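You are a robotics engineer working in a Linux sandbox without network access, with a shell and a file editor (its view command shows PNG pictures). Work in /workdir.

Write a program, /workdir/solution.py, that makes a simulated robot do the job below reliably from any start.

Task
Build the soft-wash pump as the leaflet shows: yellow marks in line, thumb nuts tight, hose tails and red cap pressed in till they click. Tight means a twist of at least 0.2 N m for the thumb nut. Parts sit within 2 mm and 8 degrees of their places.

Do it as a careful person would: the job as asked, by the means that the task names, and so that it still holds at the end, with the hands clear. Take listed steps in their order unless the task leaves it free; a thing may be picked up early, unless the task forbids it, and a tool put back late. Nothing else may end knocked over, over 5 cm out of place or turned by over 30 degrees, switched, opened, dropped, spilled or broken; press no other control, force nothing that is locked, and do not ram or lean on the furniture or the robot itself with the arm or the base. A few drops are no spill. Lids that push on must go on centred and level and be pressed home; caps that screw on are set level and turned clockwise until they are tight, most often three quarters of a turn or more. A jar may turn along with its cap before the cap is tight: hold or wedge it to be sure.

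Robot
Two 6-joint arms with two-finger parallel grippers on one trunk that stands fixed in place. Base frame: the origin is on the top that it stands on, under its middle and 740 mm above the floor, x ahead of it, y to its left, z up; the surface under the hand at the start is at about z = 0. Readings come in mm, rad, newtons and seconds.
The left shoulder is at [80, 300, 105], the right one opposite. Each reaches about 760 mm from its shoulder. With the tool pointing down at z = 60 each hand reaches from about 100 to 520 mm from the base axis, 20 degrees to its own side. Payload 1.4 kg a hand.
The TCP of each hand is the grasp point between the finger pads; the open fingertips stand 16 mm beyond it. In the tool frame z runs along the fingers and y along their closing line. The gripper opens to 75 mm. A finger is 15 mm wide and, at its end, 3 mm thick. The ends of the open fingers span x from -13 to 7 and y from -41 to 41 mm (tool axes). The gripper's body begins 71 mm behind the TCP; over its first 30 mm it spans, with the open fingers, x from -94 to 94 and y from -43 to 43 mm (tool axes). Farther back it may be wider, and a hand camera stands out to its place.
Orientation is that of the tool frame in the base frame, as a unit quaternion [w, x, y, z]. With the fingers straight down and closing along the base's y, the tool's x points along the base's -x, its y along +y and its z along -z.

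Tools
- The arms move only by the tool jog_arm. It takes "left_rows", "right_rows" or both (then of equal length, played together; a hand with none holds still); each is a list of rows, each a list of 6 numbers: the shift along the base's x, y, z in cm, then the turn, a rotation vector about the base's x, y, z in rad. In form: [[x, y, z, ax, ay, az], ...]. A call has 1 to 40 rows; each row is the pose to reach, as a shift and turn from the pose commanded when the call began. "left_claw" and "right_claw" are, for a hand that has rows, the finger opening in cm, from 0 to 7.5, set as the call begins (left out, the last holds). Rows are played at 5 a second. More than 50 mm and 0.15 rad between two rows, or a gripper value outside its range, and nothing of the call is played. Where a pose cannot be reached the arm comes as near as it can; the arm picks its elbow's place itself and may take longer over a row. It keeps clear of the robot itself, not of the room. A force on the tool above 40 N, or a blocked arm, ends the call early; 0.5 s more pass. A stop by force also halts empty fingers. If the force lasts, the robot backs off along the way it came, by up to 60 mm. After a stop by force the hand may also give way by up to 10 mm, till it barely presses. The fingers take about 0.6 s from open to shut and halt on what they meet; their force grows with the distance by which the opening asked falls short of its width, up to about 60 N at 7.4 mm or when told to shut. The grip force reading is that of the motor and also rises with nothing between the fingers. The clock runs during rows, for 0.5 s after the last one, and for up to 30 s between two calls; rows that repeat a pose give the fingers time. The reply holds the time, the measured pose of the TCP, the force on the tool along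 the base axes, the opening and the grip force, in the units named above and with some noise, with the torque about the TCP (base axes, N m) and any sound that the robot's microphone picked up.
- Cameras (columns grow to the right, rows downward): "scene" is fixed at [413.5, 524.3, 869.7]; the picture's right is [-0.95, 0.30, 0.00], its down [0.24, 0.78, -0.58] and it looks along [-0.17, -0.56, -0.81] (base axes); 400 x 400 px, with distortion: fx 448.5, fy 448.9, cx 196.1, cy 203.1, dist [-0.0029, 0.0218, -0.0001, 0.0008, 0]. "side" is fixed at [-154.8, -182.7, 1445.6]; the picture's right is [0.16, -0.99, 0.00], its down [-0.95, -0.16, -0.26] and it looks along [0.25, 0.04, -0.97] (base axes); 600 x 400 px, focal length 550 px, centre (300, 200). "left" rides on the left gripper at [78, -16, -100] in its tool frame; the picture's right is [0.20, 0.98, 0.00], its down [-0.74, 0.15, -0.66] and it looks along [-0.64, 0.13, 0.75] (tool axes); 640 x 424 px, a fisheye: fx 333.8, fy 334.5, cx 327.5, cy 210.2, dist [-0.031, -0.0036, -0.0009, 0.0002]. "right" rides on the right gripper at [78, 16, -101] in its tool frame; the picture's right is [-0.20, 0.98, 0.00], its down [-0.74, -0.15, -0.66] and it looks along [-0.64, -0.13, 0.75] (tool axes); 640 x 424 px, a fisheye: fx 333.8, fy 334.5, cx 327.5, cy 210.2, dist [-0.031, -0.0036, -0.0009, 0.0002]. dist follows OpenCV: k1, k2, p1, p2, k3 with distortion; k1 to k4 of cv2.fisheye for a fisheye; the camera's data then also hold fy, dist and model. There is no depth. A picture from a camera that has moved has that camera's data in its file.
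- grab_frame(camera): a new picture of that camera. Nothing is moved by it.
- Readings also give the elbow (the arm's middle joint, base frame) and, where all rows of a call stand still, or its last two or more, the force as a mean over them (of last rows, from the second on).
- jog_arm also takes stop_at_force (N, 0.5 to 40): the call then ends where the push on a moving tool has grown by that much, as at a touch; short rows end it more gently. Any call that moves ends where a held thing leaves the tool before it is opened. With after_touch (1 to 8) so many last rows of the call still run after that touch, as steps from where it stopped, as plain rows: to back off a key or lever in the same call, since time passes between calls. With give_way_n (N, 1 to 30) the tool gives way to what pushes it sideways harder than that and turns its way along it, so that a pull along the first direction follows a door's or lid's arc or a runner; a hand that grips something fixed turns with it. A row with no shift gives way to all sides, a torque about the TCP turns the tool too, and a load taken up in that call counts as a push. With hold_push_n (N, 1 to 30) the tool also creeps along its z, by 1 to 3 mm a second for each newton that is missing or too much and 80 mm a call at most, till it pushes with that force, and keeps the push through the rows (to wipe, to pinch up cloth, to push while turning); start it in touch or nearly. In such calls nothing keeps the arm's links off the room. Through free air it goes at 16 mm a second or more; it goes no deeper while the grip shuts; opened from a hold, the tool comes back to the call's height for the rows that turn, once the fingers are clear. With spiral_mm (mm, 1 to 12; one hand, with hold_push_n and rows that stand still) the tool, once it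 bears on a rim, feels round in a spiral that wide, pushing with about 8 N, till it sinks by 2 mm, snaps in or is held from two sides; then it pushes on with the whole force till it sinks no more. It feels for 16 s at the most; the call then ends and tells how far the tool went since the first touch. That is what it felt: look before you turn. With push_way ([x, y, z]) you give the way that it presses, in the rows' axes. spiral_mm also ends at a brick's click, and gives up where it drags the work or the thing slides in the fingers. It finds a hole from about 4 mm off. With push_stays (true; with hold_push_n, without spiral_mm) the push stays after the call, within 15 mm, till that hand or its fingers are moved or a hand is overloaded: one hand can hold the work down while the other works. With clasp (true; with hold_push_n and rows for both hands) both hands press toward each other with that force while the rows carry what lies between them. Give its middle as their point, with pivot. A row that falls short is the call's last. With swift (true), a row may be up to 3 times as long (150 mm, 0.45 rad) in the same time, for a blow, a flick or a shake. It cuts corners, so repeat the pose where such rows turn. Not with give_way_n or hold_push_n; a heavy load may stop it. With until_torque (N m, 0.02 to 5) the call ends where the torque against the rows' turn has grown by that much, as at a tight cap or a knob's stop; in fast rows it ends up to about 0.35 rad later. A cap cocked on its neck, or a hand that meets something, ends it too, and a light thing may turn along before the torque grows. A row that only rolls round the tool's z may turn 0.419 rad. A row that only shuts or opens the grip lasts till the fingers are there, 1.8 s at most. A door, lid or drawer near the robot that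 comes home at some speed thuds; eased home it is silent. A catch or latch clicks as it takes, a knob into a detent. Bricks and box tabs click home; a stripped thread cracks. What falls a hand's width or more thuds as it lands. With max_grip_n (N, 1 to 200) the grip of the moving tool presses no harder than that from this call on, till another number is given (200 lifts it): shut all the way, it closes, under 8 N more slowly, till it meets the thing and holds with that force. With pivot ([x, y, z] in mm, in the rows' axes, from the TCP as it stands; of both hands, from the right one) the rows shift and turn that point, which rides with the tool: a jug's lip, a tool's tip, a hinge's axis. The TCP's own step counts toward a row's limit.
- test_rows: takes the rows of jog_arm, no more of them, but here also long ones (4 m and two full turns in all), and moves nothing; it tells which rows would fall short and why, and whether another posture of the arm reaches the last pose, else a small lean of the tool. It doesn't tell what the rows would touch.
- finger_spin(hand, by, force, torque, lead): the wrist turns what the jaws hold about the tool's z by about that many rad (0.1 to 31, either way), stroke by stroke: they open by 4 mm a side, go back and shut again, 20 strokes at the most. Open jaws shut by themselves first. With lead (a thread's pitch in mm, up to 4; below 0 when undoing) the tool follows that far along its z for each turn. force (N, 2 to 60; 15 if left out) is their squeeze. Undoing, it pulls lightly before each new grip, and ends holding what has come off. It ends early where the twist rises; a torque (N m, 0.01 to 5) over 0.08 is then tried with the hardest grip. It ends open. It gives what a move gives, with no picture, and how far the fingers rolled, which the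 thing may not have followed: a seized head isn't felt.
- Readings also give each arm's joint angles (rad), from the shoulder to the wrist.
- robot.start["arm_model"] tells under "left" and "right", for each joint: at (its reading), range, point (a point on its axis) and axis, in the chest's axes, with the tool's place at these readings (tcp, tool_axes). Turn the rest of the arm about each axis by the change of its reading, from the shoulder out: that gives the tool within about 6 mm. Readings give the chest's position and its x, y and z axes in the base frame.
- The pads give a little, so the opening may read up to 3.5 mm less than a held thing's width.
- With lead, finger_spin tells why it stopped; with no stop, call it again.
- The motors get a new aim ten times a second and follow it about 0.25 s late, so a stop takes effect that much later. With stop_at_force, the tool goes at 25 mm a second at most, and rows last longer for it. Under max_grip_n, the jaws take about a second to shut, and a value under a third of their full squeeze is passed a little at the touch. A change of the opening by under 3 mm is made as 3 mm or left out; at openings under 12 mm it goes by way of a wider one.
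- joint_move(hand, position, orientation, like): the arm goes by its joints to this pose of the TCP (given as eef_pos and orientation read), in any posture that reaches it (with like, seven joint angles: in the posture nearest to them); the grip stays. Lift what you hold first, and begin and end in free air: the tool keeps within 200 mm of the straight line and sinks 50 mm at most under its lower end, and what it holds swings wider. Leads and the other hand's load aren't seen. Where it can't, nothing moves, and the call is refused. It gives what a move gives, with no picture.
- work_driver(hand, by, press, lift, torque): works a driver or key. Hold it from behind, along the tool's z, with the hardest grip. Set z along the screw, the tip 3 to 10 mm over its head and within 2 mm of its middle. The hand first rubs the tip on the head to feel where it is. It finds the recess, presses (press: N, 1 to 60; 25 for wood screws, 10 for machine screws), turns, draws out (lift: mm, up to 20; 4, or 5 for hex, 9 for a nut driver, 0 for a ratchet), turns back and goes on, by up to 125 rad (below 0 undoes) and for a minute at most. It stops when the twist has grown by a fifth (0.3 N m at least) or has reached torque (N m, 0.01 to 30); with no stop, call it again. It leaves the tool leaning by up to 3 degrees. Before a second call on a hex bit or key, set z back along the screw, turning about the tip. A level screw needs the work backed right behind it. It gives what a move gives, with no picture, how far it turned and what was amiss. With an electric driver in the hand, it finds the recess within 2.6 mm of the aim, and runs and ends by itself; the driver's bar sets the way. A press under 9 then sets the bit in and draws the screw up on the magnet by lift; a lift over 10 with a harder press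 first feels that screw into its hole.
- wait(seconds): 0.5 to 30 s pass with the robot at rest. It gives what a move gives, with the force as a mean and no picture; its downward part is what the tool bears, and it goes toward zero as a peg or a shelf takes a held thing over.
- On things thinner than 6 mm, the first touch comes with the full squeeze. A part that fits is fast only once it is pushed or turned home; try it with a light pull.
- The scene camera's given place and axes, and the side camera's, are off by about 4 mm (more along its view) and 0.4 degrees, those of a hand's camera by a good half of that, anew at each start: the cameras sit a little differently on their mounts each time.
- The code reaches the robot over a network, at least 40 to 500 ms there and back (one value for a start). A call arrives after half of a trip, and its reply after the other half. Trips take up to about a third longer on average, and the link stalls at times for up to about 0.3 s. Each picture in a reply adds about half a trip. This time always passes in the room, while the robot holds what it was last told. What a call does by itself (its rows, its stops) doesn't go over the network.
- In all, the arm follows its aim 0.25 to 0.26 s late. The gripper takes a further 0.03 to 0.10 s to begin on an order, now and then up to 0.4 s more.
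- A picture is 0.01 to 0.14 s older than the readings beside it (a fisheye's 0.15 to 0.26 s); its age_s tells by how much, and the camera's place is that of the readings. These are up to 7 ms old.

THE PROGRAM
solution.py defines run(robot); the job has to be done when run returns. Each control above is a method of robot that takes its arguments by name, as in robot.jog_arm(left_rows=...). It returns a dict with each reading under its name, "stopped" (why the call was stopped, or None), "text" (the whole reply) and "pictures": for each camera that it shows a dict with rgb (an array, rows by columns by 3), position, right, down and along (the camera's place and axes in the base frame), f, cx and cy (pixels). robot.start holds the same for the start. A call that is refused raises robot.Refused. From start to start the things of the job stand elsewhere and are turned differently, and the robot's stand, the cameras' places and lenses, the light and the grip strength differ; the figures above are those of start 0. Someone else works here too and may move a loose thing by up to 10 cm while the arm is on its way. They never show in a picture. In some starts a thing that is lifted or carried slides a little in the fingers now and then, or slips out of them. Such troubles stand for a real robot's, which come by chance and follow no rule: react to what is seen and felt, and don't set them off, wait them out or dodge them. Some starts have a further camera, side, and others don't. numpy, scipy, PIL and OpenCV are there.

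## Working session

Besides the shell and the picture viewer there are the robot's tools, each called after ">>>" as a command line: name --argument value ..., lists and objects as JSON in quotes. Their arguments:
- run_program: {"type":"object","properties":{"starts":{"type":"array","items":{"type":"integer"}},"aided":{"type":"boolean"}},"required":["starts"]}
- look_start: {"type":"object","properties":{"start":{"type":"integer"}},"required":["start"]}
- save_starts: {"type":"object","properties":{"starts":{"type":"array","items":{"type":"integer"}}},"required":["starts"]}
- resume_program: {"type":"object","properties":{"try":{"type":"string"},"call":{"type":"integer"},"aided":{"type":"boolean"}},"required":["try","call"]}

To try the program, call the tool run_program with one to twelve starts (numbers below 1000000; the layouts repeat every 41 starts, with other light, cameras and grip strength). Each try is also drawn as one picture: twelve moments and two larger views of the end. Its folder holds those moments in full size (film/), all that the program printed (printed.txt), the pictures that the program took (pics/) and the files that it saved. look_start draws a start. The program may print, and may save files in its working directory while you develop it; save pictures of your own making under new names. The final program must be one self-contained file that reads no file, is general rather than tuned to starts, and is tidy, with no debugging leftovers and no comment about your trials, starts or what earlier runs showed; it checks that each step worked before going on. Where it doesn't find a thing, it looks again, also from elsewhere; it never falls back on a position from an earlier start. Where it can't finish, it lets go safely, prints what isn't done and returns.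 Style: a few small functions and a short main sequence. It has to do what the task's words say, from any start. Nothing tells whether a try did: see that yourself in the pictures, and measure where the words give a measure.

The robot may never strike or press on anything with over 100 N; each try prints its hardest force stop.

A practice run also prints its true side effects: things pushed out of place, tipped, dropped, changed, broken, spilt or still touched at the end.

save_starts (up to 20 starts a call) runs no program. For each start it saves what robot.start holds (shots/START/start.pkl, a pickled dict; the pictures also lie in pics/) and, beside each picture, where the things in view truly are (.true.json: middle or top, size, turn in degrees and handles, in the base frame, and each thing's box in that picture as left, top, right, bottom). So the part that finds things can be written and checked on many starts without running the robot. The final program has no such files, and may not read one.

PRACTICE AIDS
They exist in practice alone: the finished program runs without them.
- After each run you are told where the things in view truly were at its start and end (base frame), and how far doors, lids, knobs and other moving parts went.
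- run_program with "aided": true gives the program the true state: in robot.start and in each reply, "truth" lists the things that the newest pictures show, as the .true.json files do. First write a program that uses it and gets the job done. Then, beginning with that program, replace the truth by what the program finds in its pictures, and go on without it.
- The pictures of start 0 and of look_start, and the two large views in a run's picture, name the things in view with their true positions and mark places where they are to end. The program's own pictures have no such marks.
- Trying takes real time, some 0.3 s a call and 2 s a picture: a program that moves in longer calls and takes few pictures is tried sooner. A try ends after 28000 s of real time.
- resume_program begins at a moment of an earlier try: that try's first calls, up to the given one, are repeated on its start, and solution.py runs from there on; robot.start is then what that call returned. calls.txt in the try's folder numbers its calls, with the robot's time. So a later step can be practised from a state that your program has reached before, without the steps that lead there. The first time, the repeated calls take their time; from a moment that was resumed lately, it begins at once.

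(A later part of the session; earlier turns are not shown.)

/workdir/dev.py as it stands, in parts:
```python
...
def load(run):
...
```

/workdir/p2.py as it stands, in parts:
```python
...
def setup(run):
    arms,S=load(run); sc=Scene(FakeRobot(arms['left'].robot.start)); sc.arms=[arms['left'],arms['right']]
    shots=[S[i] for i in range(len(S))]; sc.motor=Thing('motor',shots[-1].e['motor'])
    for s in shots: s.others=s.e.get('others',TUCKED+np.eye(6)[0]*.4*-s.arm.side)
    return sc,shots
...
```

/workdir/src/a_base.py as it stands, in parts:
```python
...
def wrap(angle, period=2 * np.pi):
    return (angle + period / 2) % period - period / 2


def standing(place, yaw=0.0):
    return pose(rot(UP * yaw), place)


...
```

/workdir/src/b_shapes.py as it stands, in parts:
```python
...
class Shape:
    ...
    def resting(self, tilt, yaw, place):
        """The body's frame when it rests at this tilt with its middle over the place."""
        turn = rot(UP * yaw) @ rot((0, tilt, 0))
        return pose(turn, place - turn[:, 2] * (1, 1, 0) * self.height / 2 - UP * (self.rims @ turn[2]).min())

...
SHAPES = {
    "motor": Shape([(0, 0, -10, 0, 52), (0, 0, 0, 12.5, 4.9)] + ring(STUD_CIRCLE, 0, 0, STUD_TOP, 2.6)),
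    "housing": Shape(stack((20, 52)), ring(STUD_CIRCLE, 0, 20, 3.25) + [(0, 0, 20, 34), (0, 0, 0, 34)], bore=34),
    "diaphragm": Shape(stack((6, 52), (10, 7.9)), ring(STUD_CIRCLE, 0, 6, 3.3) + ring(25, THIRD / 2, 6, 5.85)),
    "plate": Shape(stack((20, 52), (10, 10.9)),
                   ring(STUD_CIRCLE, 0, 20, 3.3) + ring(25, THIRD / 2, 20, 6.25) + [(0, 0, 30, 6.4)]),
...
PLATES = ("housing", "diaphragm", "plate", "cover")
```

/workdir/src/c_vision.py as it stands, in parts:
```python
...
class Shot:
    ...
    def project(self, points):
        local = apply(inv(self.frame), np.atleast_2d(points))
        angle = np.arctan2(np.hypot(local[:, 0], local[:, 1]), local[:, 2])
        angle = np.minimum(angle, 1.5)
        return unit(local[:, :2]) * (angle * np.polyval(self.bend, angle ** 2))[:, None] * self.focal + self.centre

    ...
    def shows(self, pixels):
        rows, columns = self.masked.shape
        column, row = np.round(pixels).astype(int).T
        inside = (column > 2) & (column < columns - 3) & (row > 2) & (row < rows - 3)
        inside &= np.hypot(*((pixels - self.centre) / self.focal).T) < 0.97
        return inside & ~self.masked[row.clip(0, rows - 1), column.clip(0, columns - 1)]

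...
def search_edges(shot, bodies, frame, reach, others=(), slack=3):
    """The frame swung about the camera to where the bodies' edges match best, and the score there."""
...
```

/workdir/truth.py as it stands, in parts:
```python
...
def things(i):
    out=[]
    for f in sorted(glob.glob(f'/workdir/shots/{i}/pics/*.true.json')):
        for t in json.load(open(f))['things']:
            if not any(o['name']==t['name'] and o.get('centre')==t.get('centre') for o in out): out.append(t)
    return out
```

```bash
cd /workdir; cat src/f_scene.py src/g_moves.py src/h_calibration.py
```

```text
# ---------------------------------------------------------------- the bench

class Block:
    """A convex body: a box, with further faces (normal, point) cut off."""

    def __init__(self, low, high, *cuts):
        faces = [(e, high) for e in np.eye(3)] + [(-e, low) for e in np.eye(3)] + list(cuts)
        self.normals = unit(np.array([normal for normal, _ in faces], float))
        self.offsets = (self.normals * [point for _, point in faces]).sum(1)

    def distance(self, points):
        return (points @ self.normals.T - self.offsets).max(-1)

    def hides(self, eye, points, skin=0.0):
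        height, rate = self.offsets - skin - self.normals @ eye, (points - eye) @ self.normals.T + 1e-9
        enter = np.where(rate < 0, height / rate, 0).max(1).clip(0)
        return enter < np.where(rate > 0, height / rate, 1).min(1).clip(None, 1)


# What is fixed to the bench, measured from the point of its top that lies under the motor.
FLANGE, RACK_TOP, FAR = 102.0, 15.0, 2000.0
MAT = Block((-400, -600, -FAR), (370, 600, FAR))
RACK = Block((-72, -314, -FAR), (80, -114, RACK_TOP))
STAND = Block((-61, -61, -FAR), (61, 61, 9))
POST = Block((-42, -42, -FAR), (42, 42, FLANGE - 10))
WALLS = [Block((-FAR, -FAR, -FAR), (FAR, -610, FAR)), Block((375, -FAR, -FAR), (FAR, FAR, FAR)),
         Block((-FAR, 680, -FAR), (FAR, FAR, 320))]
# The leaflet, from the middle of its lower edge, and the room in which it stands.
LEAFLET = Block((0, -210, -FAR), (195, 210, 272), ((-0.906, 0, 0.423), (0, 0, 0)))
LEAFLET_ROOM = Block((120, -300, -FAR), (FAR, 300, 290), ((-0.906, 0, 0.423), (120, 0, 0)))
# The robot's own mast, and the foot of an arm.
MAST = Shape(stack((FAR, 52)))
ARM_POST = Shape(stack((130, 48)))
ARM_PLATE = Block((-38, -102, -FAR), (38, 102, 6))


class Thing:
    def __init__(self, kind, frame):
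        self.kind, self.frame, self.shape = kind, frame, SHAPES[kind]
        self.sightings = []

    @property
    def middle(self):
        return apply(self.frame, UP * self.shape.height / 2)


class Scene:
    """What is known of the bench: the motor, the parts that are built on it and those that lie about."""

    def __init__(self, robot):
        self.robot = robot
        self.arms = [Arm(robot, name) for name in HANDS]
        self.motor = self.leaflet = None
        self.built = [(SHAPES["motor"], np.eye(4))]
        self.loose = []
        self.landmarks = []
        self.dice = np.random.default_rng(1)

    def other(self, arm):
        return self.arms[arm is self.arms[0]]

    def ground(self):
        return standing(self.motor.frame[:3, 3] * (1, 1, 0), heading(self.motor.frame[:3, 0]))

    def pump(self):
        return [(shape, self.motor.frame @ at) for shape, at in self.built]

    def trays(self):
        """The low, flat furniture that parts can lie on."""
        return [(RACK, self.ground())] + [(ARM_PLATE, pose(None, arm.chain.base)) for arm in self.arms]

    def uprights(self):
        robot = [(MAST, np.eye(4))] + [(ARM_POST, pose(None, arm.chain.base)) for arm in self.arms]
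        leaflet = (LEAFLET_ROOM, self.ground()) if self.leaflet is None else (LEAFLET, self.ground() @ self.leaflet)
        return [(block, self.ground()) for block in (POST, *WALLS)] + robot + [leaflet]

    def furniture(self):
        return self.trays() + self.uprights() + [(STAND, self.ground())]

    def level(self, place):
        """The height of the bench, or of the tray that lies there."""
        over = [block.offsets[2] for block, frame in self.trays() if block.distance(apply(inv(frame), place * (1, 1, 0))) < 0]
        return max(over, default=0.0)

    def bodies(self, skip=None):
        return self.pump() + [(thing.shape, thing.frame) for thing in self.loose if thing is not skip]

    def gaps(self, points, radii, bodies, enough=40.0):
        """How far each ball is from the bench, its furniture and the bodies."""
        flat, radii = points.reshape(-1, 3), np.broadcast_to(radii, points.shape[:-1]).ravel()
        least = np.minimum(flat[:, 2], radii + enough)
        low, high = flat.min(0), flat.max(0)
        for shape, frame in self.furniture() + bodies:
            near = slice(None)
            if isinstance(shape, Shape) and shape is not MAST:
                size = np.hypot(shape.radius, shape.height) + enough
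                if np.linalg.norm(frame[:3, 3] - frame[:3, 3].clip(low, high)) > size + radii.max():
                    continue
                near = ((flat - frame[:3, 3]) ** 2).sum(1) < (size + radii) ** 2
            least[near] = np.minimum(least[near], shape.distance(apply(inv(frame), flat[near])))
        return (least - radii).reshape(points.shape[:-1])

    def clearance(self, arm, angles, gap, bodies=None, load=None):
        """For each posture, how far the arm and its load (balls in the tool's axes) keep from everything."""
        points, radii = arm.balls(angles, gap, load)
        radii = radii + np.where(radii > 13, 6, 0)
        least = self.gaps(points, radii, self.bodies() if bodies is None else bodies).min(-1)
        big = radii > 13
        points, radii = points[:, big], radii[big]
        other, sizes = self.other(arm).balls(self.other(arm).aim, self.other(arm).gap)
        for centre, size in zip(other[sizes > 7], sizes[sizes > 7]):
            least = np.minimum(least, (np.linalg.norm(points - centre, axis=-1) - radii).min(-1) - size - 25)
        places = arm.chain.joints(angles)[1]
        for share in np.linspace(0, 0.8, 5):
            upper = places[:, 1:2] + share * (places[:, 2:3] - places[:, 1:2])
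            least = np.minimum(least, (np.linalg.norm(points - upper, axis=-1) - radii)[:, :-6].min(-1) - 45)
        return least

    def in_sight(self, eye, points, bodies=()):
        return ~hidden(eye, points, self.furniture() + list(bodies))


def hidden(eye, points, bodies, skin=0.0):
    out = np.zeros(len(points), bool)
    for shape, frame in bodies:
        out |= shape.hides(apply(inv(frame), eye), apply(inv(frame), points), skin)
    return out


# ---------------------------------------------------------------- moving about

TUCKED = np.array([0.0, -0.1, 1.3, 1.4, 0.0, 0.0])


class Trouble(Exception):
    """A step that did not work."""


def way_is_free(scene, arm, stops):
    """Whether the arm keeps well clear on its way, and no nearer at the ends than it has to."""
    path = np.vstack([stops[0]] + [arm.stretch(a, b, 0.45) for a, b in zip(stops, stops[1:])])
    clear = scene.clearance(arm, path, arm.gap, load=arm.load())
    run = np.r_[0, np.cumsum(np.linalg.norm(np.diff(arm.tool(path)[:, :3, 3], axis=0), axis=1))]
    wanted = np.minimum(clear[0] + 0.1 * run, clear[-1] + 0.1 * (run[-1] - run)) - 4
    return (clear >= np.minimum(wanted, 20)).all()


def route(scene, arm, goal):
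    """Stops on a free way to the goal: straight, or drawn in toward the tucked posture."""
    start = arm.aim
    for attempt in range(60):
        drawn = [end + min(1.0, 0.25 * attempt) * scene.dice.uniform(0.5, 1) * (TUCKED - end) * (0, 1, 1, 1, 0.5, 0)
                 + scene.dice.normal(0, min(0.3, 0.02 * max(0, attempt - 4)), 6) for end in (start, goal)]
        stops = [start, *(np.clip(q, *(arm.chain.limits + (0.08, -0.08)).T) for q in drawn if attempt), goal]
        if way_is_free(scene, arm, stops):
            return stops[1:]
    return None


def travel(scene, arm, goal):
    for _ in range(3):
        stops = route(scene, arm, goal)
        if stops is not None and arm.sweep(*stops):
            return
    raise Trouble(f"the {arm.name} arm found no free way")


def park(scene, arm):
    """Tucks the arm in and swings it as far out of the way as the room allows."""
    postures = TUCKED + np.outer(np.linspace(0.8, 0, 5) * arm.side, np.eye(6)[0])
    goal = postures[np.argmax(scene.clearance(arm, postures, 75).clip(None, 25))]
    if np.abs(goal - arm.aim).max() > 0.1:
        travel(scene, arm, goal)


def take_turn(scene, arm):
    park(scene, scene.other(arm))


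def view_postures(scene, arm, target, distance, rise=(0.7, 1.4), count=5000):
    """Free postures from which the hand's camera has the target in the clear part of its picture."""
    draw = scene.dice.uniform
    ray = spins(2, draw(-np.pi, np.pi, count)) @ spins(1, np.pi / 2 + draw(*rise, count))
    aside = spins(0, draw(-0.44, -0.3, count)) @ spins(1, draw(-0.3, 0.3, count))
    frames = np.tile(np.eye(4), (count, 1, 1))
    frames[:, :3, :3] = ray @ spins(2, draw(-np.pi, np.pi, count)) @ aside
    frames[:, :3, 3] = target - ray[:, :, 2] * draw(*distance, (count, 1))
    angles = arm.solve(frames @ inv(arm.lens()))
    angles = angles[arm.chain.room(angles) > 0.1][:150]
    if len(angles):
        angles = angles[scene.clearance(arm, angles, arm.gap, load=arm.load()) > 20]
    return angles


def look_from(scene, arm, angles):
    travel(scene, arm, angles)
    arm.settle(0.015, 6)
    return arm.shot()


# ---------------------------------------------------------------- finding the motor, and the arms' errors

class Sighting:
    """A thing's pose in a camera's axes, with weights for its errors."""

    def __init__(self, shot, fit):
        self.arm, self.angles = shot.arm, shot.angles
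        self.seen = inv(shot.frame) @ fit.frame
        doubt = np.linalg.inv(fit.information + np.diag([1e-4] * 3 + [1.0] * 3)) + np.diag([0.36] * 3 + [2e-5] * 3)
        self.weights = np.linalg.cholesky(np.linalg.inv(doubt)).T


def calibrate(scene):
    """Fits both arms' errors, and where the landmarks stand on the level bench, to all sightings."""
    marks, size = scene.landmarks, len(Arm.SPREAD)
    frames = np.array([mark.frame for mark in marks])
    groups = []
    for arm in scene.arms:
        mine = [(k, s) for k, mark in enumerate(marks) for s in mark.sightings if s.arm is arm]
        groups.append([np.array(column) for column in zip(*[(k, s.angles, s.seen, s.weights) for k, s in mine])])

    def placed(values):
        moves, out = values[2 * size:].reshape(-1, 3), frames.copy()
        out[:, :2, 3] += moves[:, :2]
        out[:, :3, :3] = spins(2, moves[:, 2]) @ frames[:, :3, :3]
        return out

    def misses(values):
        where, out = placed(values), [(values - usual) / spread]
        for arm, errors, group in zip(scene.arms, values[:2 * size].reshape(2, -1), groups):
            if group:
                index, angles, seen, weights = group
                found = arm.tool(angles, errors) @ arm.lens(errors) @ seen
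                turn = rotvec(found[:, :3, :3] @ where[index, :3, :3].transpose(0, 2, 1))
                miss = (weights @ np.c_[found[:, :3, 3] - where[index, :3, 3], turn][..., None])[..., 0]
                out.append((miss / (1 + (miss ** 2).sum(1, keepdims=True) / 16) ** 0.25).ravel())
        return np.concatenate(out)

    spread = np.r_[Arm.SPREAD, Arm.SPREAD, np.tile([100, 100, 0.5], len(marks))]
    usual = np.r_[Arm.USUAL, Arm.USUAL, np.zeros(3 * len(marks))]
    start = np.r_[scene.arms[0].errors, scene.arms[1].errors, np.zeros(3 * len(marks))]
    best = least_squares(misses, start, x_scale=spread, max_nfev=8, ftol=1e-4).x
    for arm, errors in zip(scene.arms, best[:2 * size].reshape(2, -1)):
        arm.errors = errors
    for mark, frame in zip(marks, placed(best)):
        mark.frame = frame


def spot_pump(scene, shot, frame, reach):
    """The pump's pose in one picture, if it is near the frame."""
    found, _ = search_edges(shot, scene.built, frame, reach, slack=5)
    fit = fit_edges([shot], scene.built, found, [10, 10, 10, 0.1, 0.1, 0.1], (8, 8, 6, 4, 3, 2, 2))
    return fit if fit.share > 0.62 and fit.count > 250 else None


def find_motor(scene):
    """Looks along the middle of the bench, with both arms kept on their inner sides."""
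    for arm in scene.arms:
        arm.grip(0, rows=1)
        arm.sweep(TUCKED)
    for shoulder, arm in itertools.product((-0.1, 0.1, -0.3), scene.arms):
        for swing in (0.1, -0.25, -0.6):
            arm.sweep(np.array([swing * arm.side, shoulder, 1.4 - shoulder, 1.4, 0.6 * arm.side, -1.8 * arm.side]))
            shot = arm.shot()
            guesses = [standing((360, y, FLANGE)) for y in range(-300, 301, 60)]
            fits = [spot_pump(scene, shot, guess, 45) for guess in guesses if shot.shows(shot.project(guess[:3, 3]))[0]]
            fit = max(filter(None, fits), key=lambda fit: fit.share, default=None)
            if fit and fit.share > 0.72:
                scene.motor = Thing("motor", standing((*fit.frame[:2, 3], FLANGE), heading(fit.frame[:3, 0])))
                scene.motor.sightings.append(Sighting(shot, fit))
                scene.landmarks.append(scene.motor)
                return calibrate(scene)
        arm.sweep(TUCKED)
    raise Trouble("the motor was not found")


def learn_errors(scene, arm, wanted=9):
    """Looks at the motor from postures that differ as much as they can."""
    take_turn(scene, arm)
    used = []
    for _ in range(2 * wanted):
        near = 330 if len(used) < 2 else 230
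        postures = view_postures(scene, arm, scene.motor.middle, (near, near + 100), (0.5, 1.3))
        if len(used) == wanted or not len(postures):
            break
        apart = np.linalg.norm((postures[:, None] - np.array(used or [arm.aim])) * (1, 1, 1, 1, 1, 0.5), axis=2).min(1)
        shot = look_from(scene, arm, postures[apart.argmax() if used else apart.argmin()])
        fit = spot_pump(scene, shot, scene.motor.frame, 45 if len(used) < 3 else 15)
        if fit:
            used.append(shot.angles)
            scene.motor.sightings.append(Sighting(shot, fit))
            calibrate(scene)
    if len(used) < 4:
        raise Trouble(f"the {arm.name} camera did not see the motor well")
```

```bash
cd /workdir; cat src/i_colour.py src/j_identify.py src/k_survey.py; cat dev.py p2.py t.py fake.py truth.py
```

```text
# ---------------------------------------------------------------- hues

# Logarithms of red to green and of blue to green, less those of the mat.
TINTS = [("mat", 0, 0), ("mat", -0.05, -0.05), ("grey", 0.22, 0.2), ("grey", 0.24, 0.08), ("green", -0.36, -0.28),
         ("blue", -0.12, 0.5), ("brass", 0.3, -0.26), ("brass", 0.15, -0.38), ("orange", 0.8, -0.42), ("red", 0.72, 0.1)]
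HUES = {name: k for k, name in enumerate(dict.fromkeys(name for name, _, _ in TINTS))}
UNKNOWN = -1


def read_hues(scene, shot):
    """Gives each pixel its hue. Pixels on the furniture or on the robot get none, but for parts in front of them."""
    rows, columns = shot.masked.shape
    pixels = np.stack(np.meshgrid(np.arange(1.5, columns, 4), np.arange(1.5, rows, 4)), -1)
    eye, flat = shot.frame[:3, 3], pixels.reshape(-1, 2)
    ground, rays = shot.on_level(flat, 0), shot.rays(flat)

    def spread(mask):
        return cv2.resize(mask.reshape(pixels.shape[:2]).astype(np.float32), (columns, rows)) > 0.3

    blind = hidden(eye, ground, scene.uprights() + scene.pump(), -4) | (MAT.distance(apply(inv(scene.ground()), ground)) > 0)
    for arm in scene.arms:
        centres, radii = arm.balls(shot.angles if arm is shot.arm else shot.others, 75)
        keep = slice(-4, None) if arm is shot.arm else radii > 7
        away = centres[keep] - eye
        blind |= (rays @ away.T > np.sqrt(np.maximum((away ** 2).sum(1) - (radii[keep] + 5) ** 2, 0))).any(1)
    blind = spread(blind) | shot.masked
    blind[np.hypot(*(np.moveaxis(np.mgrid[:rows, :columns][::-1], 0, -1) - shot.centre).T).T > 0.97 * shot.focal[0]] = True
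    stand = spread(hidden(eye, ground, [(STAND, scene.ground())], -4))
    trays = [spread(hidden(eye, ground, [tray], -4)) for tray in scene.trays()]
    logs = np.log(shot.rgb + 4)
    mat = ~(blind | stand | np.any(trays, 0))
    if mat.sum() > 8000:
        shot.arm.mat_colour = np.median(logs[mat][::7], 0)
    logs -= shot.arm.mat_colour
    red, blue = logs[..., 0] - logs[..., 1], logs[..., 2] - logs[..., 1]
    nearest = np.argmin([(red - a) ** 2 + (blue - b) ** 2 for _, a, b in TINTS], 0)
    hues = np.array([HUES[name] for name, _, _ in TINTS])[nearest]
    shot.light, shot.tints = logs.mean(2), hues.copy()
    for tray in trays:
        grey = tray & (hues == HUES["grey"]) & ~blind
        if grey.any():
            hues[grey & (shot.light < np.median(shot.light[grey]) + 0.25)] = UNKNOWN
    hues[blind | (stand & np.isin(hues, (HUES["grey"], HUES["blue"])))] = UNKNOWN
    shot.hues = hues


class TopView:
    """The share of each hue over a square of the bench, as the shots show it."""

    CELL = 3.0

    def __init__(self, shots, middle, reach, height=12.0, tints=False):
        steps = np.arange(-reach, reach + 1, self.CELL)
        self.places = np.stack(np.meshgrid(steps + middle[0], steps + middle[1], [height], indexing="ij"), -1)[:, :, 0]
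        self.votes = np.zeros((len(HUES),) + self.places.shape[:2], np.float32)
        flat = self.places.reshape(-1, 3)
        for shot in shots:
            pixels = shot.project(flat).reshape(self.places.shape[:2] + (2,)).astype(np.float32)
            labels = (shot.tints if tints else shot.hues).astype(np.float32)
            labels[shot.masked] = UNKNOWN
            hues = cv2.remap(labels, pixels, None, cv2.INTER_NEAREST, borderValue=UNKNOWN)
            away = shot.frame[:3, 3] - self.places
            weight = np.clip((unit(away)[..., 2] - 0.42) * 4, 0, 1) * (np.linalg.norm(away, axis=2) < 640)
            self.votes += (hues == np.arange(len(HUES))[:, None, None]) * weight
        self.seen = self.votes.sum(0)

    def share(self, hue, outer, inner=-1.0):
        """The share of the hue on a ring about each cell."""
        steps = np.arange(-int(outer / self.CELL), int(outer / self.CELL) + 1) * self.CELL
        radius = np.hypot(*np.meshgrid(steps, steps))
        band = ((radius <= outer) & (radius > inner)).astype(np.float32)
        part, whole = (cv2.filter2D(cells, -1, band / band.sum()) for cells in (self.votes[HUES[hue]], self.seen))
        return part / np.maximum(whole, 0.5)

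    def near(self, place, radius):
        return np.linalg.norm(self.places[..., :2] - place[:2], axis=2) < radius

    def peak(self, scores):
        best = np.unravel_index(scores.argmax(), scores.shape)
        return self.places[best], scores[best]


def find_leaflet(scene, shots):
    """Fits the leaflet's lower edge to where the mat ends, then its outline to the pictures."""
    view = TopView(shots, apply(scene.ground(), (200, 0, 0)), 360, height=0.0, tints=True)
    mat = cv2.blur(np.minimum(view.votes[HUES["mat"]] / np.maximum(0.4 * view.seen, 0.3), 1), (3, 3))
    along, back = np.linspace(-200, 200, 21), np.linspace(6, 40, 5)
    inner = np.array([(7, y, 0) for y in along] + [(x, y, 0) for x in back for y in (-203, 203)])
    outer = np.array([(-7, y, 0) for y in along] + [(x, y, 0) for x in back for y in (-217, 217)])

    def score(frames):
        cells = [(np.einsum("nij,kj->nki", frames[:, :2, :3], points) + frames[:, None, :2, 3] - view.places[0, 0, :2])
                 / view.CELL for points in (outer, inner)]
        return np.subtract(*(cv2.remap(mat, c[..., ::-1].astype(np.float32), None, cv2.INTER_LINEAR).mean(1) for c in cells))

    shifts = np.array([standing((x, y, 0)) for x in range(100, 230, 3) for y in range(-99, 100, 3)])
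    frames = [shifts @ standing((0, 0, 0), yaw) for yaw in np.arange(-0.12, 0.121, 0.01)]
    scores = np.array([score(scene.ground() @ some) for some in frames])
    best = np.unravel_index(scores.argmax(), scores.shape)
    scene.leaflet = frames[best[0]][best[1]] if scores[best] > 0.4 else None
    return scores[best]


# ---------------------------------------------------------------- telling the parts and their poses

RESTING = [6, 6, 1.5, 0.02, 0.02, 0.3]
ALONE = np.eye(4)


def silhouette(shot, shape, frame):
    """The corner and the mask of the patch of a picture that the body covers."""
    circle = np.array([polar(1, a) for a in np.linspace(0, 2 * np.pi, 16, endpoint=False)])
    rims = np.array([[(x, y, z) + r * circle for z in (low, high)] for x, y, low, high, r in shape.solids])
    pixels = shot.project(apply(frame, rims.reshape(-1, 3))).reshape(len(rims), -1, 2)
    corner = np.floor(pixels.min((0, 1))).astype(int) - 3
    mask = np.zeros(np.ceil(pixels.max((0, 1)) - corner + 4).astype(int)[::-1], np.uint8)
    for points in pixels:
        cv2.fillConvexPoly(mask, cv2.convexHull(((points - corner) * 8).round().astype(np.int32)), 1, shift=3)
    return corner, mask


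def patch(image, corner, size, outside=0):
    return cv2.warpAffine(image, np.c_[np.eye(2), -corner], tuple(int(n) for n in size), flags=cv2.INTER_NEAREST,
                          borderValue=outside)


def evidence(shot, hue):
    """For each pixel: 1 for the hue, -1 for another, 0 where nothing is known."""
    return np.where(shot.hues == HUES[hue], 1, np.where(shot.hues == UNKNOWN, 0, -1)).astype(np.float32)


def slide_over(shots, proofs, shape, frame, reach):
    """The frame shifted over the bench to where the body covers most of its hue, and that area."""
    steps = np.arange(-reach, reach + 0.1, 1.5)
    shifts = np.stack(np.meshgrid(steps, steps, [0.0]), -1)[:, :, 0]
    middle, total = apply(frame, UP * shape.height / 2), 0
    for shot, proof in zip(shots, proofs):
        corner, mask = silhouette(shot, shape, frame)
        moves = (shot.project(middle + shifts.reshape(-1, 3)) - shot.project(middle)).reshape(shifts.shape[:2] + (2,))
        pad = int(np.abs(moves).max()) + 2
        areas = cv2.matchTemplate(patch(proof, corner - pad, np.array(mask.shape[::-1]) + 2 * pad), mask.astype(np.float32),
                                  cv2.TM_CCORR)
        pixel = np.linalg.norm(middle - shot.frame[:3, 3]) / shot.focal[0]
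        total = total + cv2.remap(cv2.dilate(areas, np.ones((3, 3))) + areas, (moves + pad).astype(np.float32), None,
                                  cv2.INTER_LINEAR) * pixel ** 2 / 2
    return shifted(frame, shifts[np.unravel_index(total.argmax(), total.shape)]), total.max() / len(shots)


def fill(shot, kind, frame):
    """The share of the body's known pixels that have its hue."""
    corner, mask = silhouette(shot, SHAPES[kind], frame)
    inside = patch(evidence(shot, KINDS[kind].hue), corner, mask.shape[::-1])[mask > 0]
    return (inside > 0).sum() / max((inside != 0).sum(), 0.3 * len(inside))


def fit_resting(shots, kind, frame, others=()):
    """Fits the body in each shot alone, as their poses differ a little; gives the fits and their mean frame."""
    bodies = [(SHAPES[kind], ALONE)]
    fits = []
    for shot in shots:
        start = search_edges(shot, bodies, frame, 5, others, 1)[0]
        fits.append(fit_edges([shot], bodies, start, RESTING, (4, 3, 2, 2), others, frame))
    weights = np.array([(fit.share ** 2 * fit.count + 1e-6) / np.linalg.norm(frame[:3, 3] - shot.frame[:3, 3]) ** 2
                        for shot, fit in zip(shots, fits)])
    step = np.average([between(frame, fit.frame) for fit in fits], 0, weights)
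    return fits, twisted(frame, step * (1, 1, 0, 0, 0, 1))


def best_shots(shots, place, count=3):
    good = [shot for shot in shots if shot.shows(shot.project(place + np.r_[np.eye(3), -np.eye(3)] * 6)).all()
            and shot.hues[tuple(shot.project(place)[0, ::-1].round().astype(int))] != UNKNOWN]
    return sorted(good, key=lambda shot: np.linalg.norm(shot.frame[:3, 3] - place))[:count]


def rest_poses(scene, kind, place):
    shape, level = SHAPES[kind], scene.level(place)
    for tilt in KINDS[kind].rests:
        for yaw in np.arange(0, 2 * np.pi, np.pi / 8 if 0 < tilt < FLIPPED else 7):
            yield shape.resting(tilt, yaw, np.r_[place[:2], level])
    if level == RACK_TOP and len(shape.solids) > 1:
        yield shape.resting(0, 0, np.r_[place[:2], level - min(shape.solids[0, 3], 12)])


def identify_small(scene, shots, hue, place, others):
    """The small part of this hue at the place, in the pose that explains the shots best."""
    shots = best_shots(shots, place)
    if not shots:
        return None
    proofs, found = [evidence(shot, hue) for shot in shots], []
    for kind in (kind for kind in KINDS if KINDS[kind].hue == hue and kind not in PLATES):
        slid = [slide_over(shots, proofs, SHAPES[kind], frame, 15) for frame in rest_poses(scene, kind, place)]
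        tried = []
        for frame, area in sorted(slid, key=lambda pair: -pair[1]):
            if sum(abs(frame[2, 2] - other[2, 2]) < 0.05 for other in tried) < 3:
                tried.append(frame)
                fits, frame = fit_resting(shots, kind, frame, others)
                thing = Thing(kind, frame)
                thing.fits = list(zip(shots, fits))
                thing.share = np.mean([fit.share for fit in fits])
                thing.fill = np.mean([fill(shot, kind, fit.frame) for shot, fit in thing.fits])
                thing.area = area
                thing.miss = np.mean([np.linalg.norm(apply(fit.frame, UP * thing.shape.height / 2) - thing.middle) for fit in fits])
                found.append(thing)
    return found


# ---------------------------------------------------------------- finding the parts

def survey(scene, arm, spots, times=2, most=7):
    """Pictures from high up that together show each of the spots so many times."""
    take_turn(scene, arm)
    arm.grip(0, rows=1)
    draw, count = scene.dice.uniform, 400
    flip = scene.dice.choice((-1, 1), count)
    postures = np.c_[draw(-1, 1.7, count) * arm.side, draw(-0.3, 0.5, count), draw(1.1, 1.8, count),
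                     draw(1.2, 1.42, count), flip * draw(0.3, 0.9, count), -flip * draw(1.2, 1.9, count)]
    postures = postures[scene.clearance(arm, postures, 0) > 30]
    lens, covers = arm.shot(), []
    for lens.frame in arm.tool(postures) @ arm.lens():
        away = lens.frame[:3, 3] - spots
        near = (np.linalg.norm(away, axis=1) < 540) & (unit(away)[:, 2] > 0.6)
        covers.append(near & lens.shows(lens.project(spots)) & scene.in_sight(lens.frame[:3, 3], spots, scene.pump()))
    covers, needed, chosen = np.array(covers), np.full(len(spots), float(times)), []
    while len(chosen) < most:
        gain = covers @ needed.clip(0) ** 2 * [all(np.abs(q - postures[k]).max() > 0.25 for k in chosen) for q in postures]
        if gain.max() < 1:
            break
        chosen.append(gain.argmax())
        needed -= covers[chosen[-1]]
    return [look_from(scene, arm, q) for q in sorted(postures[chosen], key=lambda q: (q[5] > 0, q[0] * q[5]))]


def spots_of(scene, arm):
    """Points on the mat that this arm is the nearer one to, and reaches."""
    spots = np.array([(x, y, 12.0) for x in range(0, 680, 45) for y in range(-760, 761, 45)])
    keep = (spots[:, 1] * arm.side > -30) & (np.linalg.norm(spots - arm.chain.base, axis=1) < 640)
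    keep &= MAT.distance(apply(inv(scene.ground()), spots)) < -60
    return spots[keep & (scene.gaps(spots + 6 * UP, 0.0, []) > 0)]
import glob,pickle,json,sys
exec(''.join(open(f).read() for f in sorted(glob.glob('/workdir/src/[a-y]_*.py'))))
np.set_printoptions(suppress=True,linewidth=200,precision=2)
def draw(shot,bodies,others=(),crop=None,sc=2,text='',at=None):
    _,px,_=shot.outline(bodies,others) if bodies else (0,np.zeros((0,2)),0)
    im=(255*(shot.rgb[:,:,::-1].clip(0,255)/255.)**0.65).astype(np.uint8); im[shot.masked]=im[shot.masked]*0.8+(0,0,40)
    if crop:
        m=at if at is not None else ((px.min(0)+px.max(0))/2 if len(px) else np.array([320,150])); M=np.array([[sc,0,crop/2*sc-sc*m[0]],[0,sc,crop/2*sc-sc*m[1]]]); size=(int(crop*sc),)*2
    else: M=np.array([[sc,0,0],[0,sc,0.]]); size=(int(640*sc),int(424*sc))
    im=cv2.warpAffine(im,M,size,flags=cv2.INTER_CUBIC)
    for u in px@M[:,:2].T+M[:,2]: cv2.circle(im,tuple(np.round(u).astype(int)),0 if sc<1.5 else 1,(255,255,0),-1)
    cv2.putText(im,text,(3,12),0,0.42,(0,255,255),1); return im
def sheet(ims,cols,name='a'):
    ims=list(ims)
    while len(ims)%cols: ims.append(ims[0]*0)
    cv2.imwrite(f'/workdir/v/{name}.png',np.vstack([np.hstack(ims[i:i+cols]) for i in range(0,len(ims),cols)]))

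class FakeRobot:
    def __init__(s,st): s.start=st
def load(run):
    d=glob.glob(f'/workdir/runs/{run}')[0]
    st,LOG=pickle.load(open(d+'/log.pkl','rb'))[:2]
    arms={h:Arm(FakeRobot(st),h) for h in HANDS}
    fs=sorted([f for f in glob.glob(d+'/pics/*.png') if not f.split('/')[-1].startswith('000_') and f.endswith(('left.png','right.png'))],key=lambda f:int(f.split('/')[-1].split('_')[0]))
    class L:
        def __len__(s): return len(LOG)
        def __getitem__(s,i):
            e=LOG[i]; pic=dict(st['pictures'][e['h']]); pic['rgb']=cv2.imread(fs[i])[:,:,::-1]
            sh=Shot(pic); a=arms[e['h']]; sh.arm,sh.angles,sh.gap,sh.frame,sh.n,sh.e=a,e['angles'],e['gap'],e['frame'],i,e
            a.errors=e['errors']; sh.masked=np.unpackbits(e['masked']).reshape(424,640)>0; sh.file=fs[i]; return sh
    return arms,L()
from dev import *
from truth import things
import time
def setup(run):
    arms,S=load(run); sc=Scene(FakeRobot(arms['left'].robot.start)); sc.arms=[arms['left'],arms['right']]
    shots=[S[i] for i in range(len(S))]; sc.motor=Thing('motor',shots[-1].e['motor'])
    for s in shots: s.others=s.e.get('others',TUCKED+np.eye(6)[0]*.4*-s.arm.side)
    return sc,shots
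if __name__=='__main__':
  ims=[]
  for s0 in (1,3,4,13):
    sc,shots=setup(f'012_start{s0}'); sv=[s for s in shots if s.e.get('note')=='survey']; t=time.time()
    for s in sv: read_hues(sc,s)
    t1=time.time(); print(find_leaflet(sc,sv),sc.leaflet[:3,3],heading(sc.leaflet[:3,0]),t1-t,time.time()-t1)
    for s in sv: read_hues(sc,s)
    t=time.time(); V=TopView(sv,sc.ground()[:3,3],600); print(time.time()-t)
    col=np.array([(90,120,90),(220,220,220),(0,255,0),(255,80,0),(0,200,230),(0,110,255),(0,0,255)],float)
    im=(np.einsum('hij,hc->ijc',V.votes,col)/np.maximum(V.seen,.5)[...,None])[::-1,::-1][70:340].astype(np.uint8)
    ims.append(cv2.resize(im,None,fx=2,fy=2,interpolation=cv2.INTER_NEAREST))
  sheet(ims,2)


def run(robot):
    import time
    scene = Scene(robot)
    find_motor(scene)
    print('motor', scene.motor.frame[:3, 3], len(LOG))
    for arm in scene.arms:
        t = time.time(); learn_errors(scene, arm)
        print(arm.name, (arm.errors * np.r_[[1000] * 6, 1, 1, 1, [1000] * 7, 1, 1, 1, [1000] * 3]).round(), scene.motor.frame[:3, 3], heading(scene.motor.frame[:3, 0]).round(3), len(LOG), round(time.time() - t))
    for arm in scene.arms[::-1]:
        for s in survey(scene, arm, spots_of(scene, arm)): LOG[s.n]['note'] = 'survey'
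    truth = robot.start['truth']; truth = truth['things'] if isinstance(truth, dict) else truth
    lid = [(Block((-FAR, -FAR, -FAR), (FAR, FAR, 30)), np.eye(4))]
    scene.bodies = lambda skip=None: scene.pump() + lid
    for arm in scene.arms:
        take_turn(scene, arm); arm.grip(45)
        for t in sorted(truth, key=lambda t: t['centre'][1]):
            if t['size'][0] < 50 and t['centre'][1] * arm.side > 0:
                P = view_postures(scene, arm, np.array(t['centre']), (170, 215), (0.55, 1.2), 9000)
                P = [q for q in P if scene.in_sight((arm.tool(q) @ arm.lens())[:3, 3], np.array([t['centre']]), scene.pump())[0]]
                for q in P[:2]:
                    s = look_from(scene, arm, q); LOG[s.n]['note'] = t
    for e in LOG:
        a = scene.arms[e['h'] == 'right']; e['frame'] = a.tool(e['angles']) @ a.lens(); e['motor'] = scene.motor.frame; e['errors'] = a.errors
# a blind stand-in for the robot, to shake out typing errors
from dev import *
class Robot:
    class Refused(Exception): pass
    def __init__(s,i):
        s.start=pickle.load(open(f'/workdir/shots/{i}/start.pkl','rb')); s.r=dict(s.start); s.r['text']=''
        s.T={h:pose(Rotation.from_quat(np.roll(s.r[h+'_orientation'],-1)).as_matrix(),s.r[h+'_eef_pos']) for h in HANDS}; s.calls=0
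    def jog_arm(s,**k):
        s.calls+=1
        for h in HANDS:
            if h+'_rows' in k:
                R=np.array(k[h+'_rows'])*[10,10,10,1,1,1]; F=[s.T[h]]+[twisted(s.T[h],r) for r in R]
                st=np.array([between(a,b) for a,b in zip(F,F[1:])]); assert len(R)<=40 and np.linalg.norm(st[:,:3],axis=1).max()<50 and np.linalg.norm(st[:,3:],axis=1).max()<.15,st
                s.T[h]=F[-1]; s.r[h+'_eef_pos']=F[-1][:3,3]; s.r[h+'_orientation']=np.roll(Rotation.from_matrix(F[-1][:3,:3]).as_quat(),1); s.r['time_s']+=len(R)/5+.5
                if h+'_claw' in k: s.r[h+'_finger_gap']=10*k[h+'_claw']
        return dict(s.r)
    def grab_frame(s,camera): return s.start
import json,glob
def things(i):
    out=[]
    for f in sorted(glob.glob(f'/workdir/shots/{i}/pics/*.true.json')):
        for t in json.load(open(f))['things']:
            if not any(o['name']==t['name'] and o.get('centre')==t.get('centre') for o in out): out.append(t)
    return out
```

```bash
cd /workdir; python3 -c "
from truth import things
for t in things(0): print(t)
"; ls runs; ls start0 start0/pics; cat runs/012_start1/calls.txt | head -20
```

```text
{'name': 'cam bearing', 'centre': [169.0, -188.0, 6.0], 'size': [32.0, 32.0, 12.0], 'yaw': 81.0, 'tilt': 0, 'foot_top_z': [0.0, 12.0]}
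{'name': 'drive housing', 'centre': [132.0, -71.0, 10.0], 'size': [102.0, 104.0, 20.0], 'yaw': -18.0, 'tilt': 0, 'foot_top_z': [0.0, 20.0]}
{'name': 'diaphragm plate', 'centre': [184.0, 131.0, 8.0], 'size': [102.0, 104.0, 16.0], 'yaw': -32.0, 'tilt': 0, 'foot_top_z': [0.0, 16.0]}
{'name': 'diaphragm piston', 'centre': [439.0, -160.0, 8.0], 'size': [18.0, 18.0, 16.0], 'yaw': -177.0, 'tilt': 0, 'foot_top_z': [0.0, 16.0]}
{'name': 'inlet valve', 'centre': [90.0, -172.0, 8.0], 'size': [16.0, 16.0, 16.0], 'yaw': -23.0, 'tilt': 0, 'foot_top_z': [0.0, 16.0]}
{'name': 'diaphragm piston', 'centre': [249.0, -56.0, 8.0], 'size': [18.0, 18.0, 16.0], 'yaw': -21.0, 'tilt': 0, 'foot_top_z': [0.0, 16.0]}
{'name': 'inlet valve', 'centre': [205.0, -330.0, 8.0], 'size': [16.0, 16.0, 16.0], 'yaw': 149.0, 'tilt': 0, 'foot_top_z': [0.0, 16.0]}
{'name': 'diaphragm piston', 'centre': [297.0, -492.0, 8.0], 'size': [18.0, 18.0, 16.0], 'yaw': 52.0, 'tilt': 0, 'foot_top_z': [0.0, 16.0]}
{'name': 'inlet valve', 'centre': [218.0, -169.0, 8.0], 'size': [16.0, 16.0, 16.0], 'yaw': 17.0, 'tilt': 0, 'foot_top_z': [0.0, 16.0]}
{'name': 'valve plate', 'centre': [419.0, 39.0, 15.0], 'size': [102.0, 104.0, 30.0], 'yaw': -80.0, 'tilt': 0, 'foot_top_z': [0.0, 30.0], 'box': [-23, -10, 106, 159]}
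{'name': 'outlet valve', 'centre': [290.0, 22.0, 8.0], 'size': [16.0, 16.0, 16.0], 'yaw': 2.0, 'tilt': 0, 'foot_top_z': [0.0, 16.0]}
{'name': 'pump cover', 'centre': [357.0, 222.0, 22.0], 'size': [102.0, 104.0, 44.0], 'yaw': 23.0, 'tilt': 0, 'foot_top_z': [0.0, 44.0], 'box': [126, -74, 317, 108]}
{'name': 'thumb nut', 'centre': [385.0, -214.0, 13.0], 'size': [26.0, 26.0, 32.0], 'yaw': -133.0, 'tilt': 90, 'foot_top_z': [0.0, 26.0]}
{'name': 'thumb nut', 'centre': [114.0, -223.0, 13.0], 'size': [26.0, 26.0, 32.0], 'yaw': 93.0, 'tilt': 90, 'foot_top_z': [0.0, 26.0]}
{'name': 'thumb nut', 'centre': [303.0, -468.0, 13.0], 'size': [26.0, 26.0, 32.0], 'yaw': -104.0, 'tilt': 90, 'foot_top_z': [-5.0, 31.0]}
{'name': 'hose tail', 'centre': [530.0, -379.0, 8.0], 'size': [17.0, 17.0, 42.0], 'yaw': 0.0, 'tilt': 98, 'foot_top_z': [-3.0, 20.0]}
003_start3
004_start0
005_start0
006_start0
007_start0
008_start0
008_start5
009_start0
009_start41
009_start82
010_start1
010_start2
011_start1
011_start13
011_start17
011_start3
011_start4
011_start9
012_start1
012_start13
012_start3
012_start4
start0:
pics

start0/pics:
000_left.json
000_left.png
000_right.json
000_right.png
000_scene.json
000_scene.png
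000_side.json
000_side.png
1 1.3 s jog_arm
2 3.6 s jog_arm
3 5.1 s jog_arm
4 8.7 s jog_arm
5 13.2 s jog_arm
6 13.4 s grab_frame
7 15.7 s jog_arm
8 15.9 s grab_frame
9 18.2 s jog_arm
10 18.5 s grab_frame
11 21.7 s jog_arm
12 23.7 s jog_arm
13 26.0 s jog_arm
14 26.2 s grab_frame
15 34.3 s jog_arm
16 36.6 s jog_arm
17 36.8 s grab_frame
18 44.7 s jog_arm
19 47.0 s jog_arm
20 47.2 s grab_frame
```

View /workdir/start0/pics/000_scene.png

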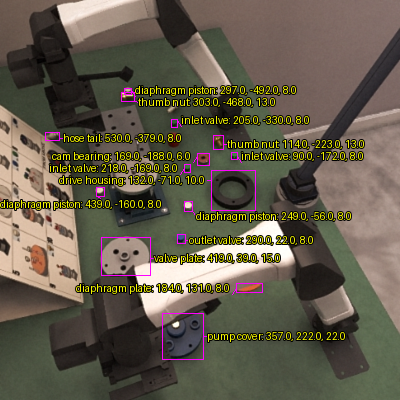

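View /workdir/start0/pics/000_left.png

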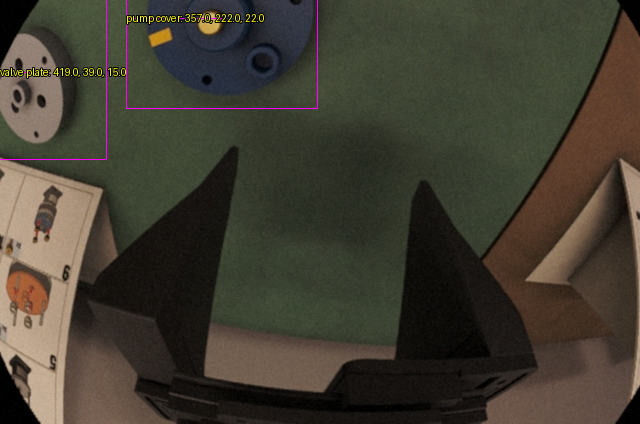

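```bash
cd /workdir; cat fits.py | head -40; python3 -c "
from dev import *
arms,S=load('012_start1'); print(arms['left'].chain.limits, arms['left'].chain.links, arms['left'].chain.base, arms['left'].mount, arms['left'].errors*1000)
"; tail -5 runs/012_start1/printed.txt | cut -c1-300; ls runs/012_start1
```

```text
# fits the shapes of the small parts to the close-ups
from dev import *
import collections
PAR={'bearing':([12,16,5.3,8.5,13.5],lambda p:Shape(stack((p[0],p[1])),[(0,0,p[0],r) for r in p[2:]],bore=p[2])),
 'piston':([6,5,9.5,9,5.5],lambda p:Shape(stack((p[0],p[1]),(p[2],p[3]),(16-p[0]-p[2]+.01,p[4])))),
 'inlet':([6,5.5,8,7.5,8],lambda p:Shape(stack((p[0],p[1]),(p[2],p[3]),(16-p[0]-p[2],p[4])))),
 'outlet':([6,5.5,8,7.5,8],lambda p:Shape(stack((p[0],p[1]),(p[2],p[3]),(16-p[0]-p[2],p[4])))),
 'nut':([20,6,12,13,3],lambda p:Shape(stack((p[0],p[1]),(p[2],p[3])),[(0,0,0,p[4]),(0,0,p[0]+p[2],p[4])])),
 'tail':([10,5,12,8.5,20,6],lambda p:Shape(stack((p[0],p[1]),(p[2],p[3]),(p[4],p[5]))))}
NAME={'cam bearing':'bearing','diaphragm piston':'piston','inlet valve':'inlet','outlet valve':'outlet','thumb nut':'nut','hose tail':'tail'}
def resting(shape,tilt,head,place):
    R=rot(UP*head)@rot([0,tilt,0]); low=(shape.rims@R.T)[:,2].min(); m=R@(UP*shape.height/2)
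    return pose(R,(place[0]-m[0],place[1]-m[1],-low))
O=collections.defaultdict(list)
for s0 in (1,3,4,13):
    arms,S=load(f'012_start{s0}')
    for i in range(len(S)):
        s=S[i]; t=s.e.get('note')
        if not isinstance(t,dict): continue
        k=NAME[t['name']]; sh=PAR[k][1](PAR[k][0]); B=[(sh,np.eye(4))]; best=None
        for hd in ([0] if t['tilt'] in(0,180) else np.arange(0,6.28,.35)):
            f,sc=search_edges(s,B,resting(sh,np.radians(t['tilt']),hd,t['centre']),25)
            if best is None or sc>best[1]: best=f,sc
        f=best[0]; f0=resting(sh,np.radians(t['tilt']),heading(f[:3,2]),(0,0)); mid=apply(f,UP*sh.height/2); zm=apply(f0,UP*sh.height/2)[2]
        f=resting(sh,np.radians(t['tilt']),heading(f[:3,2]),s.on_level(s.project(mid),zm)[0])
        fit=fit_edges([s],B,f,[8,8,1.5,.03,.03,.4],(5,4,3,2,2))
        if fit.share>.4: O[k].append([s,fit.frame,f,f'{s0}/{i}'])
ims=[]
for k,(p,mk) in PAR.items():
    p=np.array(p,float); p0=p.copy()
    for it in range(5):
        sh=mk(p); H=np.eye(len(p))/1.**2; g=(p0-p)/1.**2
        for o in O[k]:
            s,f,f0=o[:3]; fit=fit_edges([s],[(sh,np.eye(4))],f,[8,8,1.5,.03,.03,.4],(3,2,2),guess=f0); o[1]=f=fit.frame
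            pts,px,n=s.outline([(sh,f)]); off,stn=s.nearest_edges(px,n,2); w=np.clip((stn-2)/8,0,1)/(1+(off/.7)**2)**2
            sl=np.stack([((s.project(pts+.1*e)-px)*n).sum(1)*10 for e in np.eye(3)],1); Jp=np.c_[sl,np.cross(pts-f[:3,3],sl)]
            loc=apply(inv(f),pts); r=np.hypot(loc[:,0],loc[:,1]); Js=[]
            def rimlist(sh): return np.array([(z,rr) for x,y,lo,hi,rr in sh.solids for z in (lo,hi)]+sorted(set((round(q[2],4),round(np.hypot(q[0],q[1]),4)) for q in sh.rims[sum(2*int(12+2*q[4]) for q in sh.solids):]),key=lambda a:(a[0],a[1])))
            A=rimlist(sh); idx=(np.abs(r[:,None]-A[:,1])*50+np.abs(loc[:,2:]-A[:,0])).argmin(1)
            for j in range(len(p)):
[[-3.02  2.58]
 [-1.54  2.06]
 [ 0.03  3.05]
 [-1.54  1.54]
 [-1.54  1.54]
 [-2.06  2.06]] [[ 20.    -0.   105.  ]
 [ -0.01  -0.   264.03]
 [-59.97   0.   245.01]
 [  0.03  -0.    73.94]
 [  0.     0.     0.  ]
 [ 43.92   0.   166.32]] [ 59.8 300.2   0. ] [[   0.2    -0.74   -0.64   77.73]
 [   0.98    0.15    0.13  -16.86]
 [  -0.     -0.66    0.75 -102.02]
 [   0.      0.      0.      1.  ]] [ 0.  0.  0.  0.  0.  0.  0.  0.  0.  0.  0.  0.  4.  8.  3. 10.  0.  0.  0.  0.  0.  0.]
motor [ 356.69 -220.93  102.  ] 3
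left [  3.  19. -13.   6.  41.  20.  -2.   1.   1.  -5.  -1.   0.   2.   8.   5.   8.   0.   0.   1.   5. -19.   0.] [ 346.43 -221.91  102.  ] -0.01 12 29
right [-14.   2. -12.  17. -19.  18.  -2.   1.  -3.   1.   1.  -1.   8.  13.   4.  10.   0.  -1.   2.   9.  -8.  -0.] [ 350.92 -218.06  102.  ] -0.001 21 33
calls.txt
film
film.png
log.pkl
pics
printed.txt
solution.py
```

```bash
cd /workdir; cat > q1.py <<'E'
from p2 import *
NAME={'cam bearing':'bearing','diaphragm piston':'piston','inlet valve':'inlet','outlet valve':'outlet','thumb nut':'nut','hose tail':'tail','drive housing':'housing','diaphragm plate':'diaphragm','valve plate':'plate','pump cover':'cover'}
for s0 in (1,3,4,13):
    sc,shots=setup(f'012_start{s0}')
    print({t['name'] for t in things(s0)}-set(NAME))
    for s in shots:
        t=s.e.get('note')
        if isinstance(t,dict) and t['tilt'] not in(0,180):
            sh=SHAPES[NAME[t['name']]]; B=[(sh,np.eye(4))]
            r=[search_edges(s,B,sh.resting(np.radians(t['tilt']),hd,np.array(t['centre'])*(1,1,0)),25)[1] for hd in np.arange(0,6.28,.1745)]
            print(t['name'],t['tilt'],t['yaw'],np.argmax(r)*10,round(wrap(np.argmax(r)*10-t['yaw'],360)),end=' | ')
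    print()
    for t in things(s0):
        if NAME.get(t['name']) in PLATES:
            sh=SHAPES[NAME[t['name']]]; B=[(sh,np.eye(4))]; p=np.array(t['centre'])*(1,1,0)
            sv=sorted([s for s in shots if s.e.get('note')=='survey' and s.shows(s.project(p+np.r_[np.eye(3),-np.eye(3)]*45)).all()],key=lambda s:np.linalg.norm(s.frame[:3,3]-p))[:2]
            r=[sum(search_edges(s,B,standing(p,hd),15,slack=1)[1] for s in sv) for hd in np.arange(0,6.28,.0873)]
            print(t['name'],t['yaw'],np.argmax(r)*5,round(wrap(np.argmax(r)*5-t['yaw'],360)),end=' | ')
    print()
E
python3 q1.py
```

```text
set()
hose tail 98 41.0 40 -1 | hose tail 98 41.0 40 -1 | thumb nut 90 -87.0 100 -173 | thumb nut 90 -87.0 90 177 | thumb nut 90 -109.0 70 179 | thumb nut 90 -109.0 70 179 | thumb nut 90 34.0 210 176 | thumb nut 90 34.0 220 -174 | 
drive housing 59.0 30 -29 | diaphragm plate 24.0 355 -29 | valve plate -85.0 5 90 | pump cover -58.0 30 88 | 
set()
thumb nut 90 137.0 320 -177 | thumb nut 90 137.0 320 -177 | thumb nut 90 -14.0 170 -176 | thumb nut 90 -14.0 170 -176 | thumb nut 90 107.0 290 -177 | thumb nut 90 107.0 290 -177 | hose tail 98 -145.0 220 5 | hose tail 98 -145.0 230 15 | 
drive housing -17.0 195 -148 | diaphragm plate 81.0 290 -151 | valve plate 100.0 70 -30 | pump cover 35.0 125 90 | 
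set()
thumb nut 90 -70.0 110 -180 | thumb nut 90 -70.0 110 -180 | hose tail 98 -128.0 230 -2 | hose tail 98 -128.0 230 -2 | thumb nut 90 41.0 220 179 | thumb nut 90 41.0 220 179 | thumb nut 90 -162.0 20 -178 | thumb nut 90 -162.0 20 -178 | 
drive housing 74.0 45 -29 | diaphragm plate 111.0 80 -31 | valve plate -103.0 345 88 | pump cover 92.0 180 88 | 
set()
thumb nut 90 -21.0 160 -179 | thumb nut 90 -21.0 160 -179 | thumb nut 90 50.0 230 -180 | thumb nut 90 50.0 230 -180 | hose tail 98 -144.0 220 4 | hose tail 98 -144.0 220 4 | thumb nut 90 156.0 340 -176 | thumb nut 90 156.0 330 174 | 
drive housing 82.0 175 93 | diaphragm plate 83.0 175 92 | valve plate 100.0 190 90 | pump cover -6.0 85 91 | 
```

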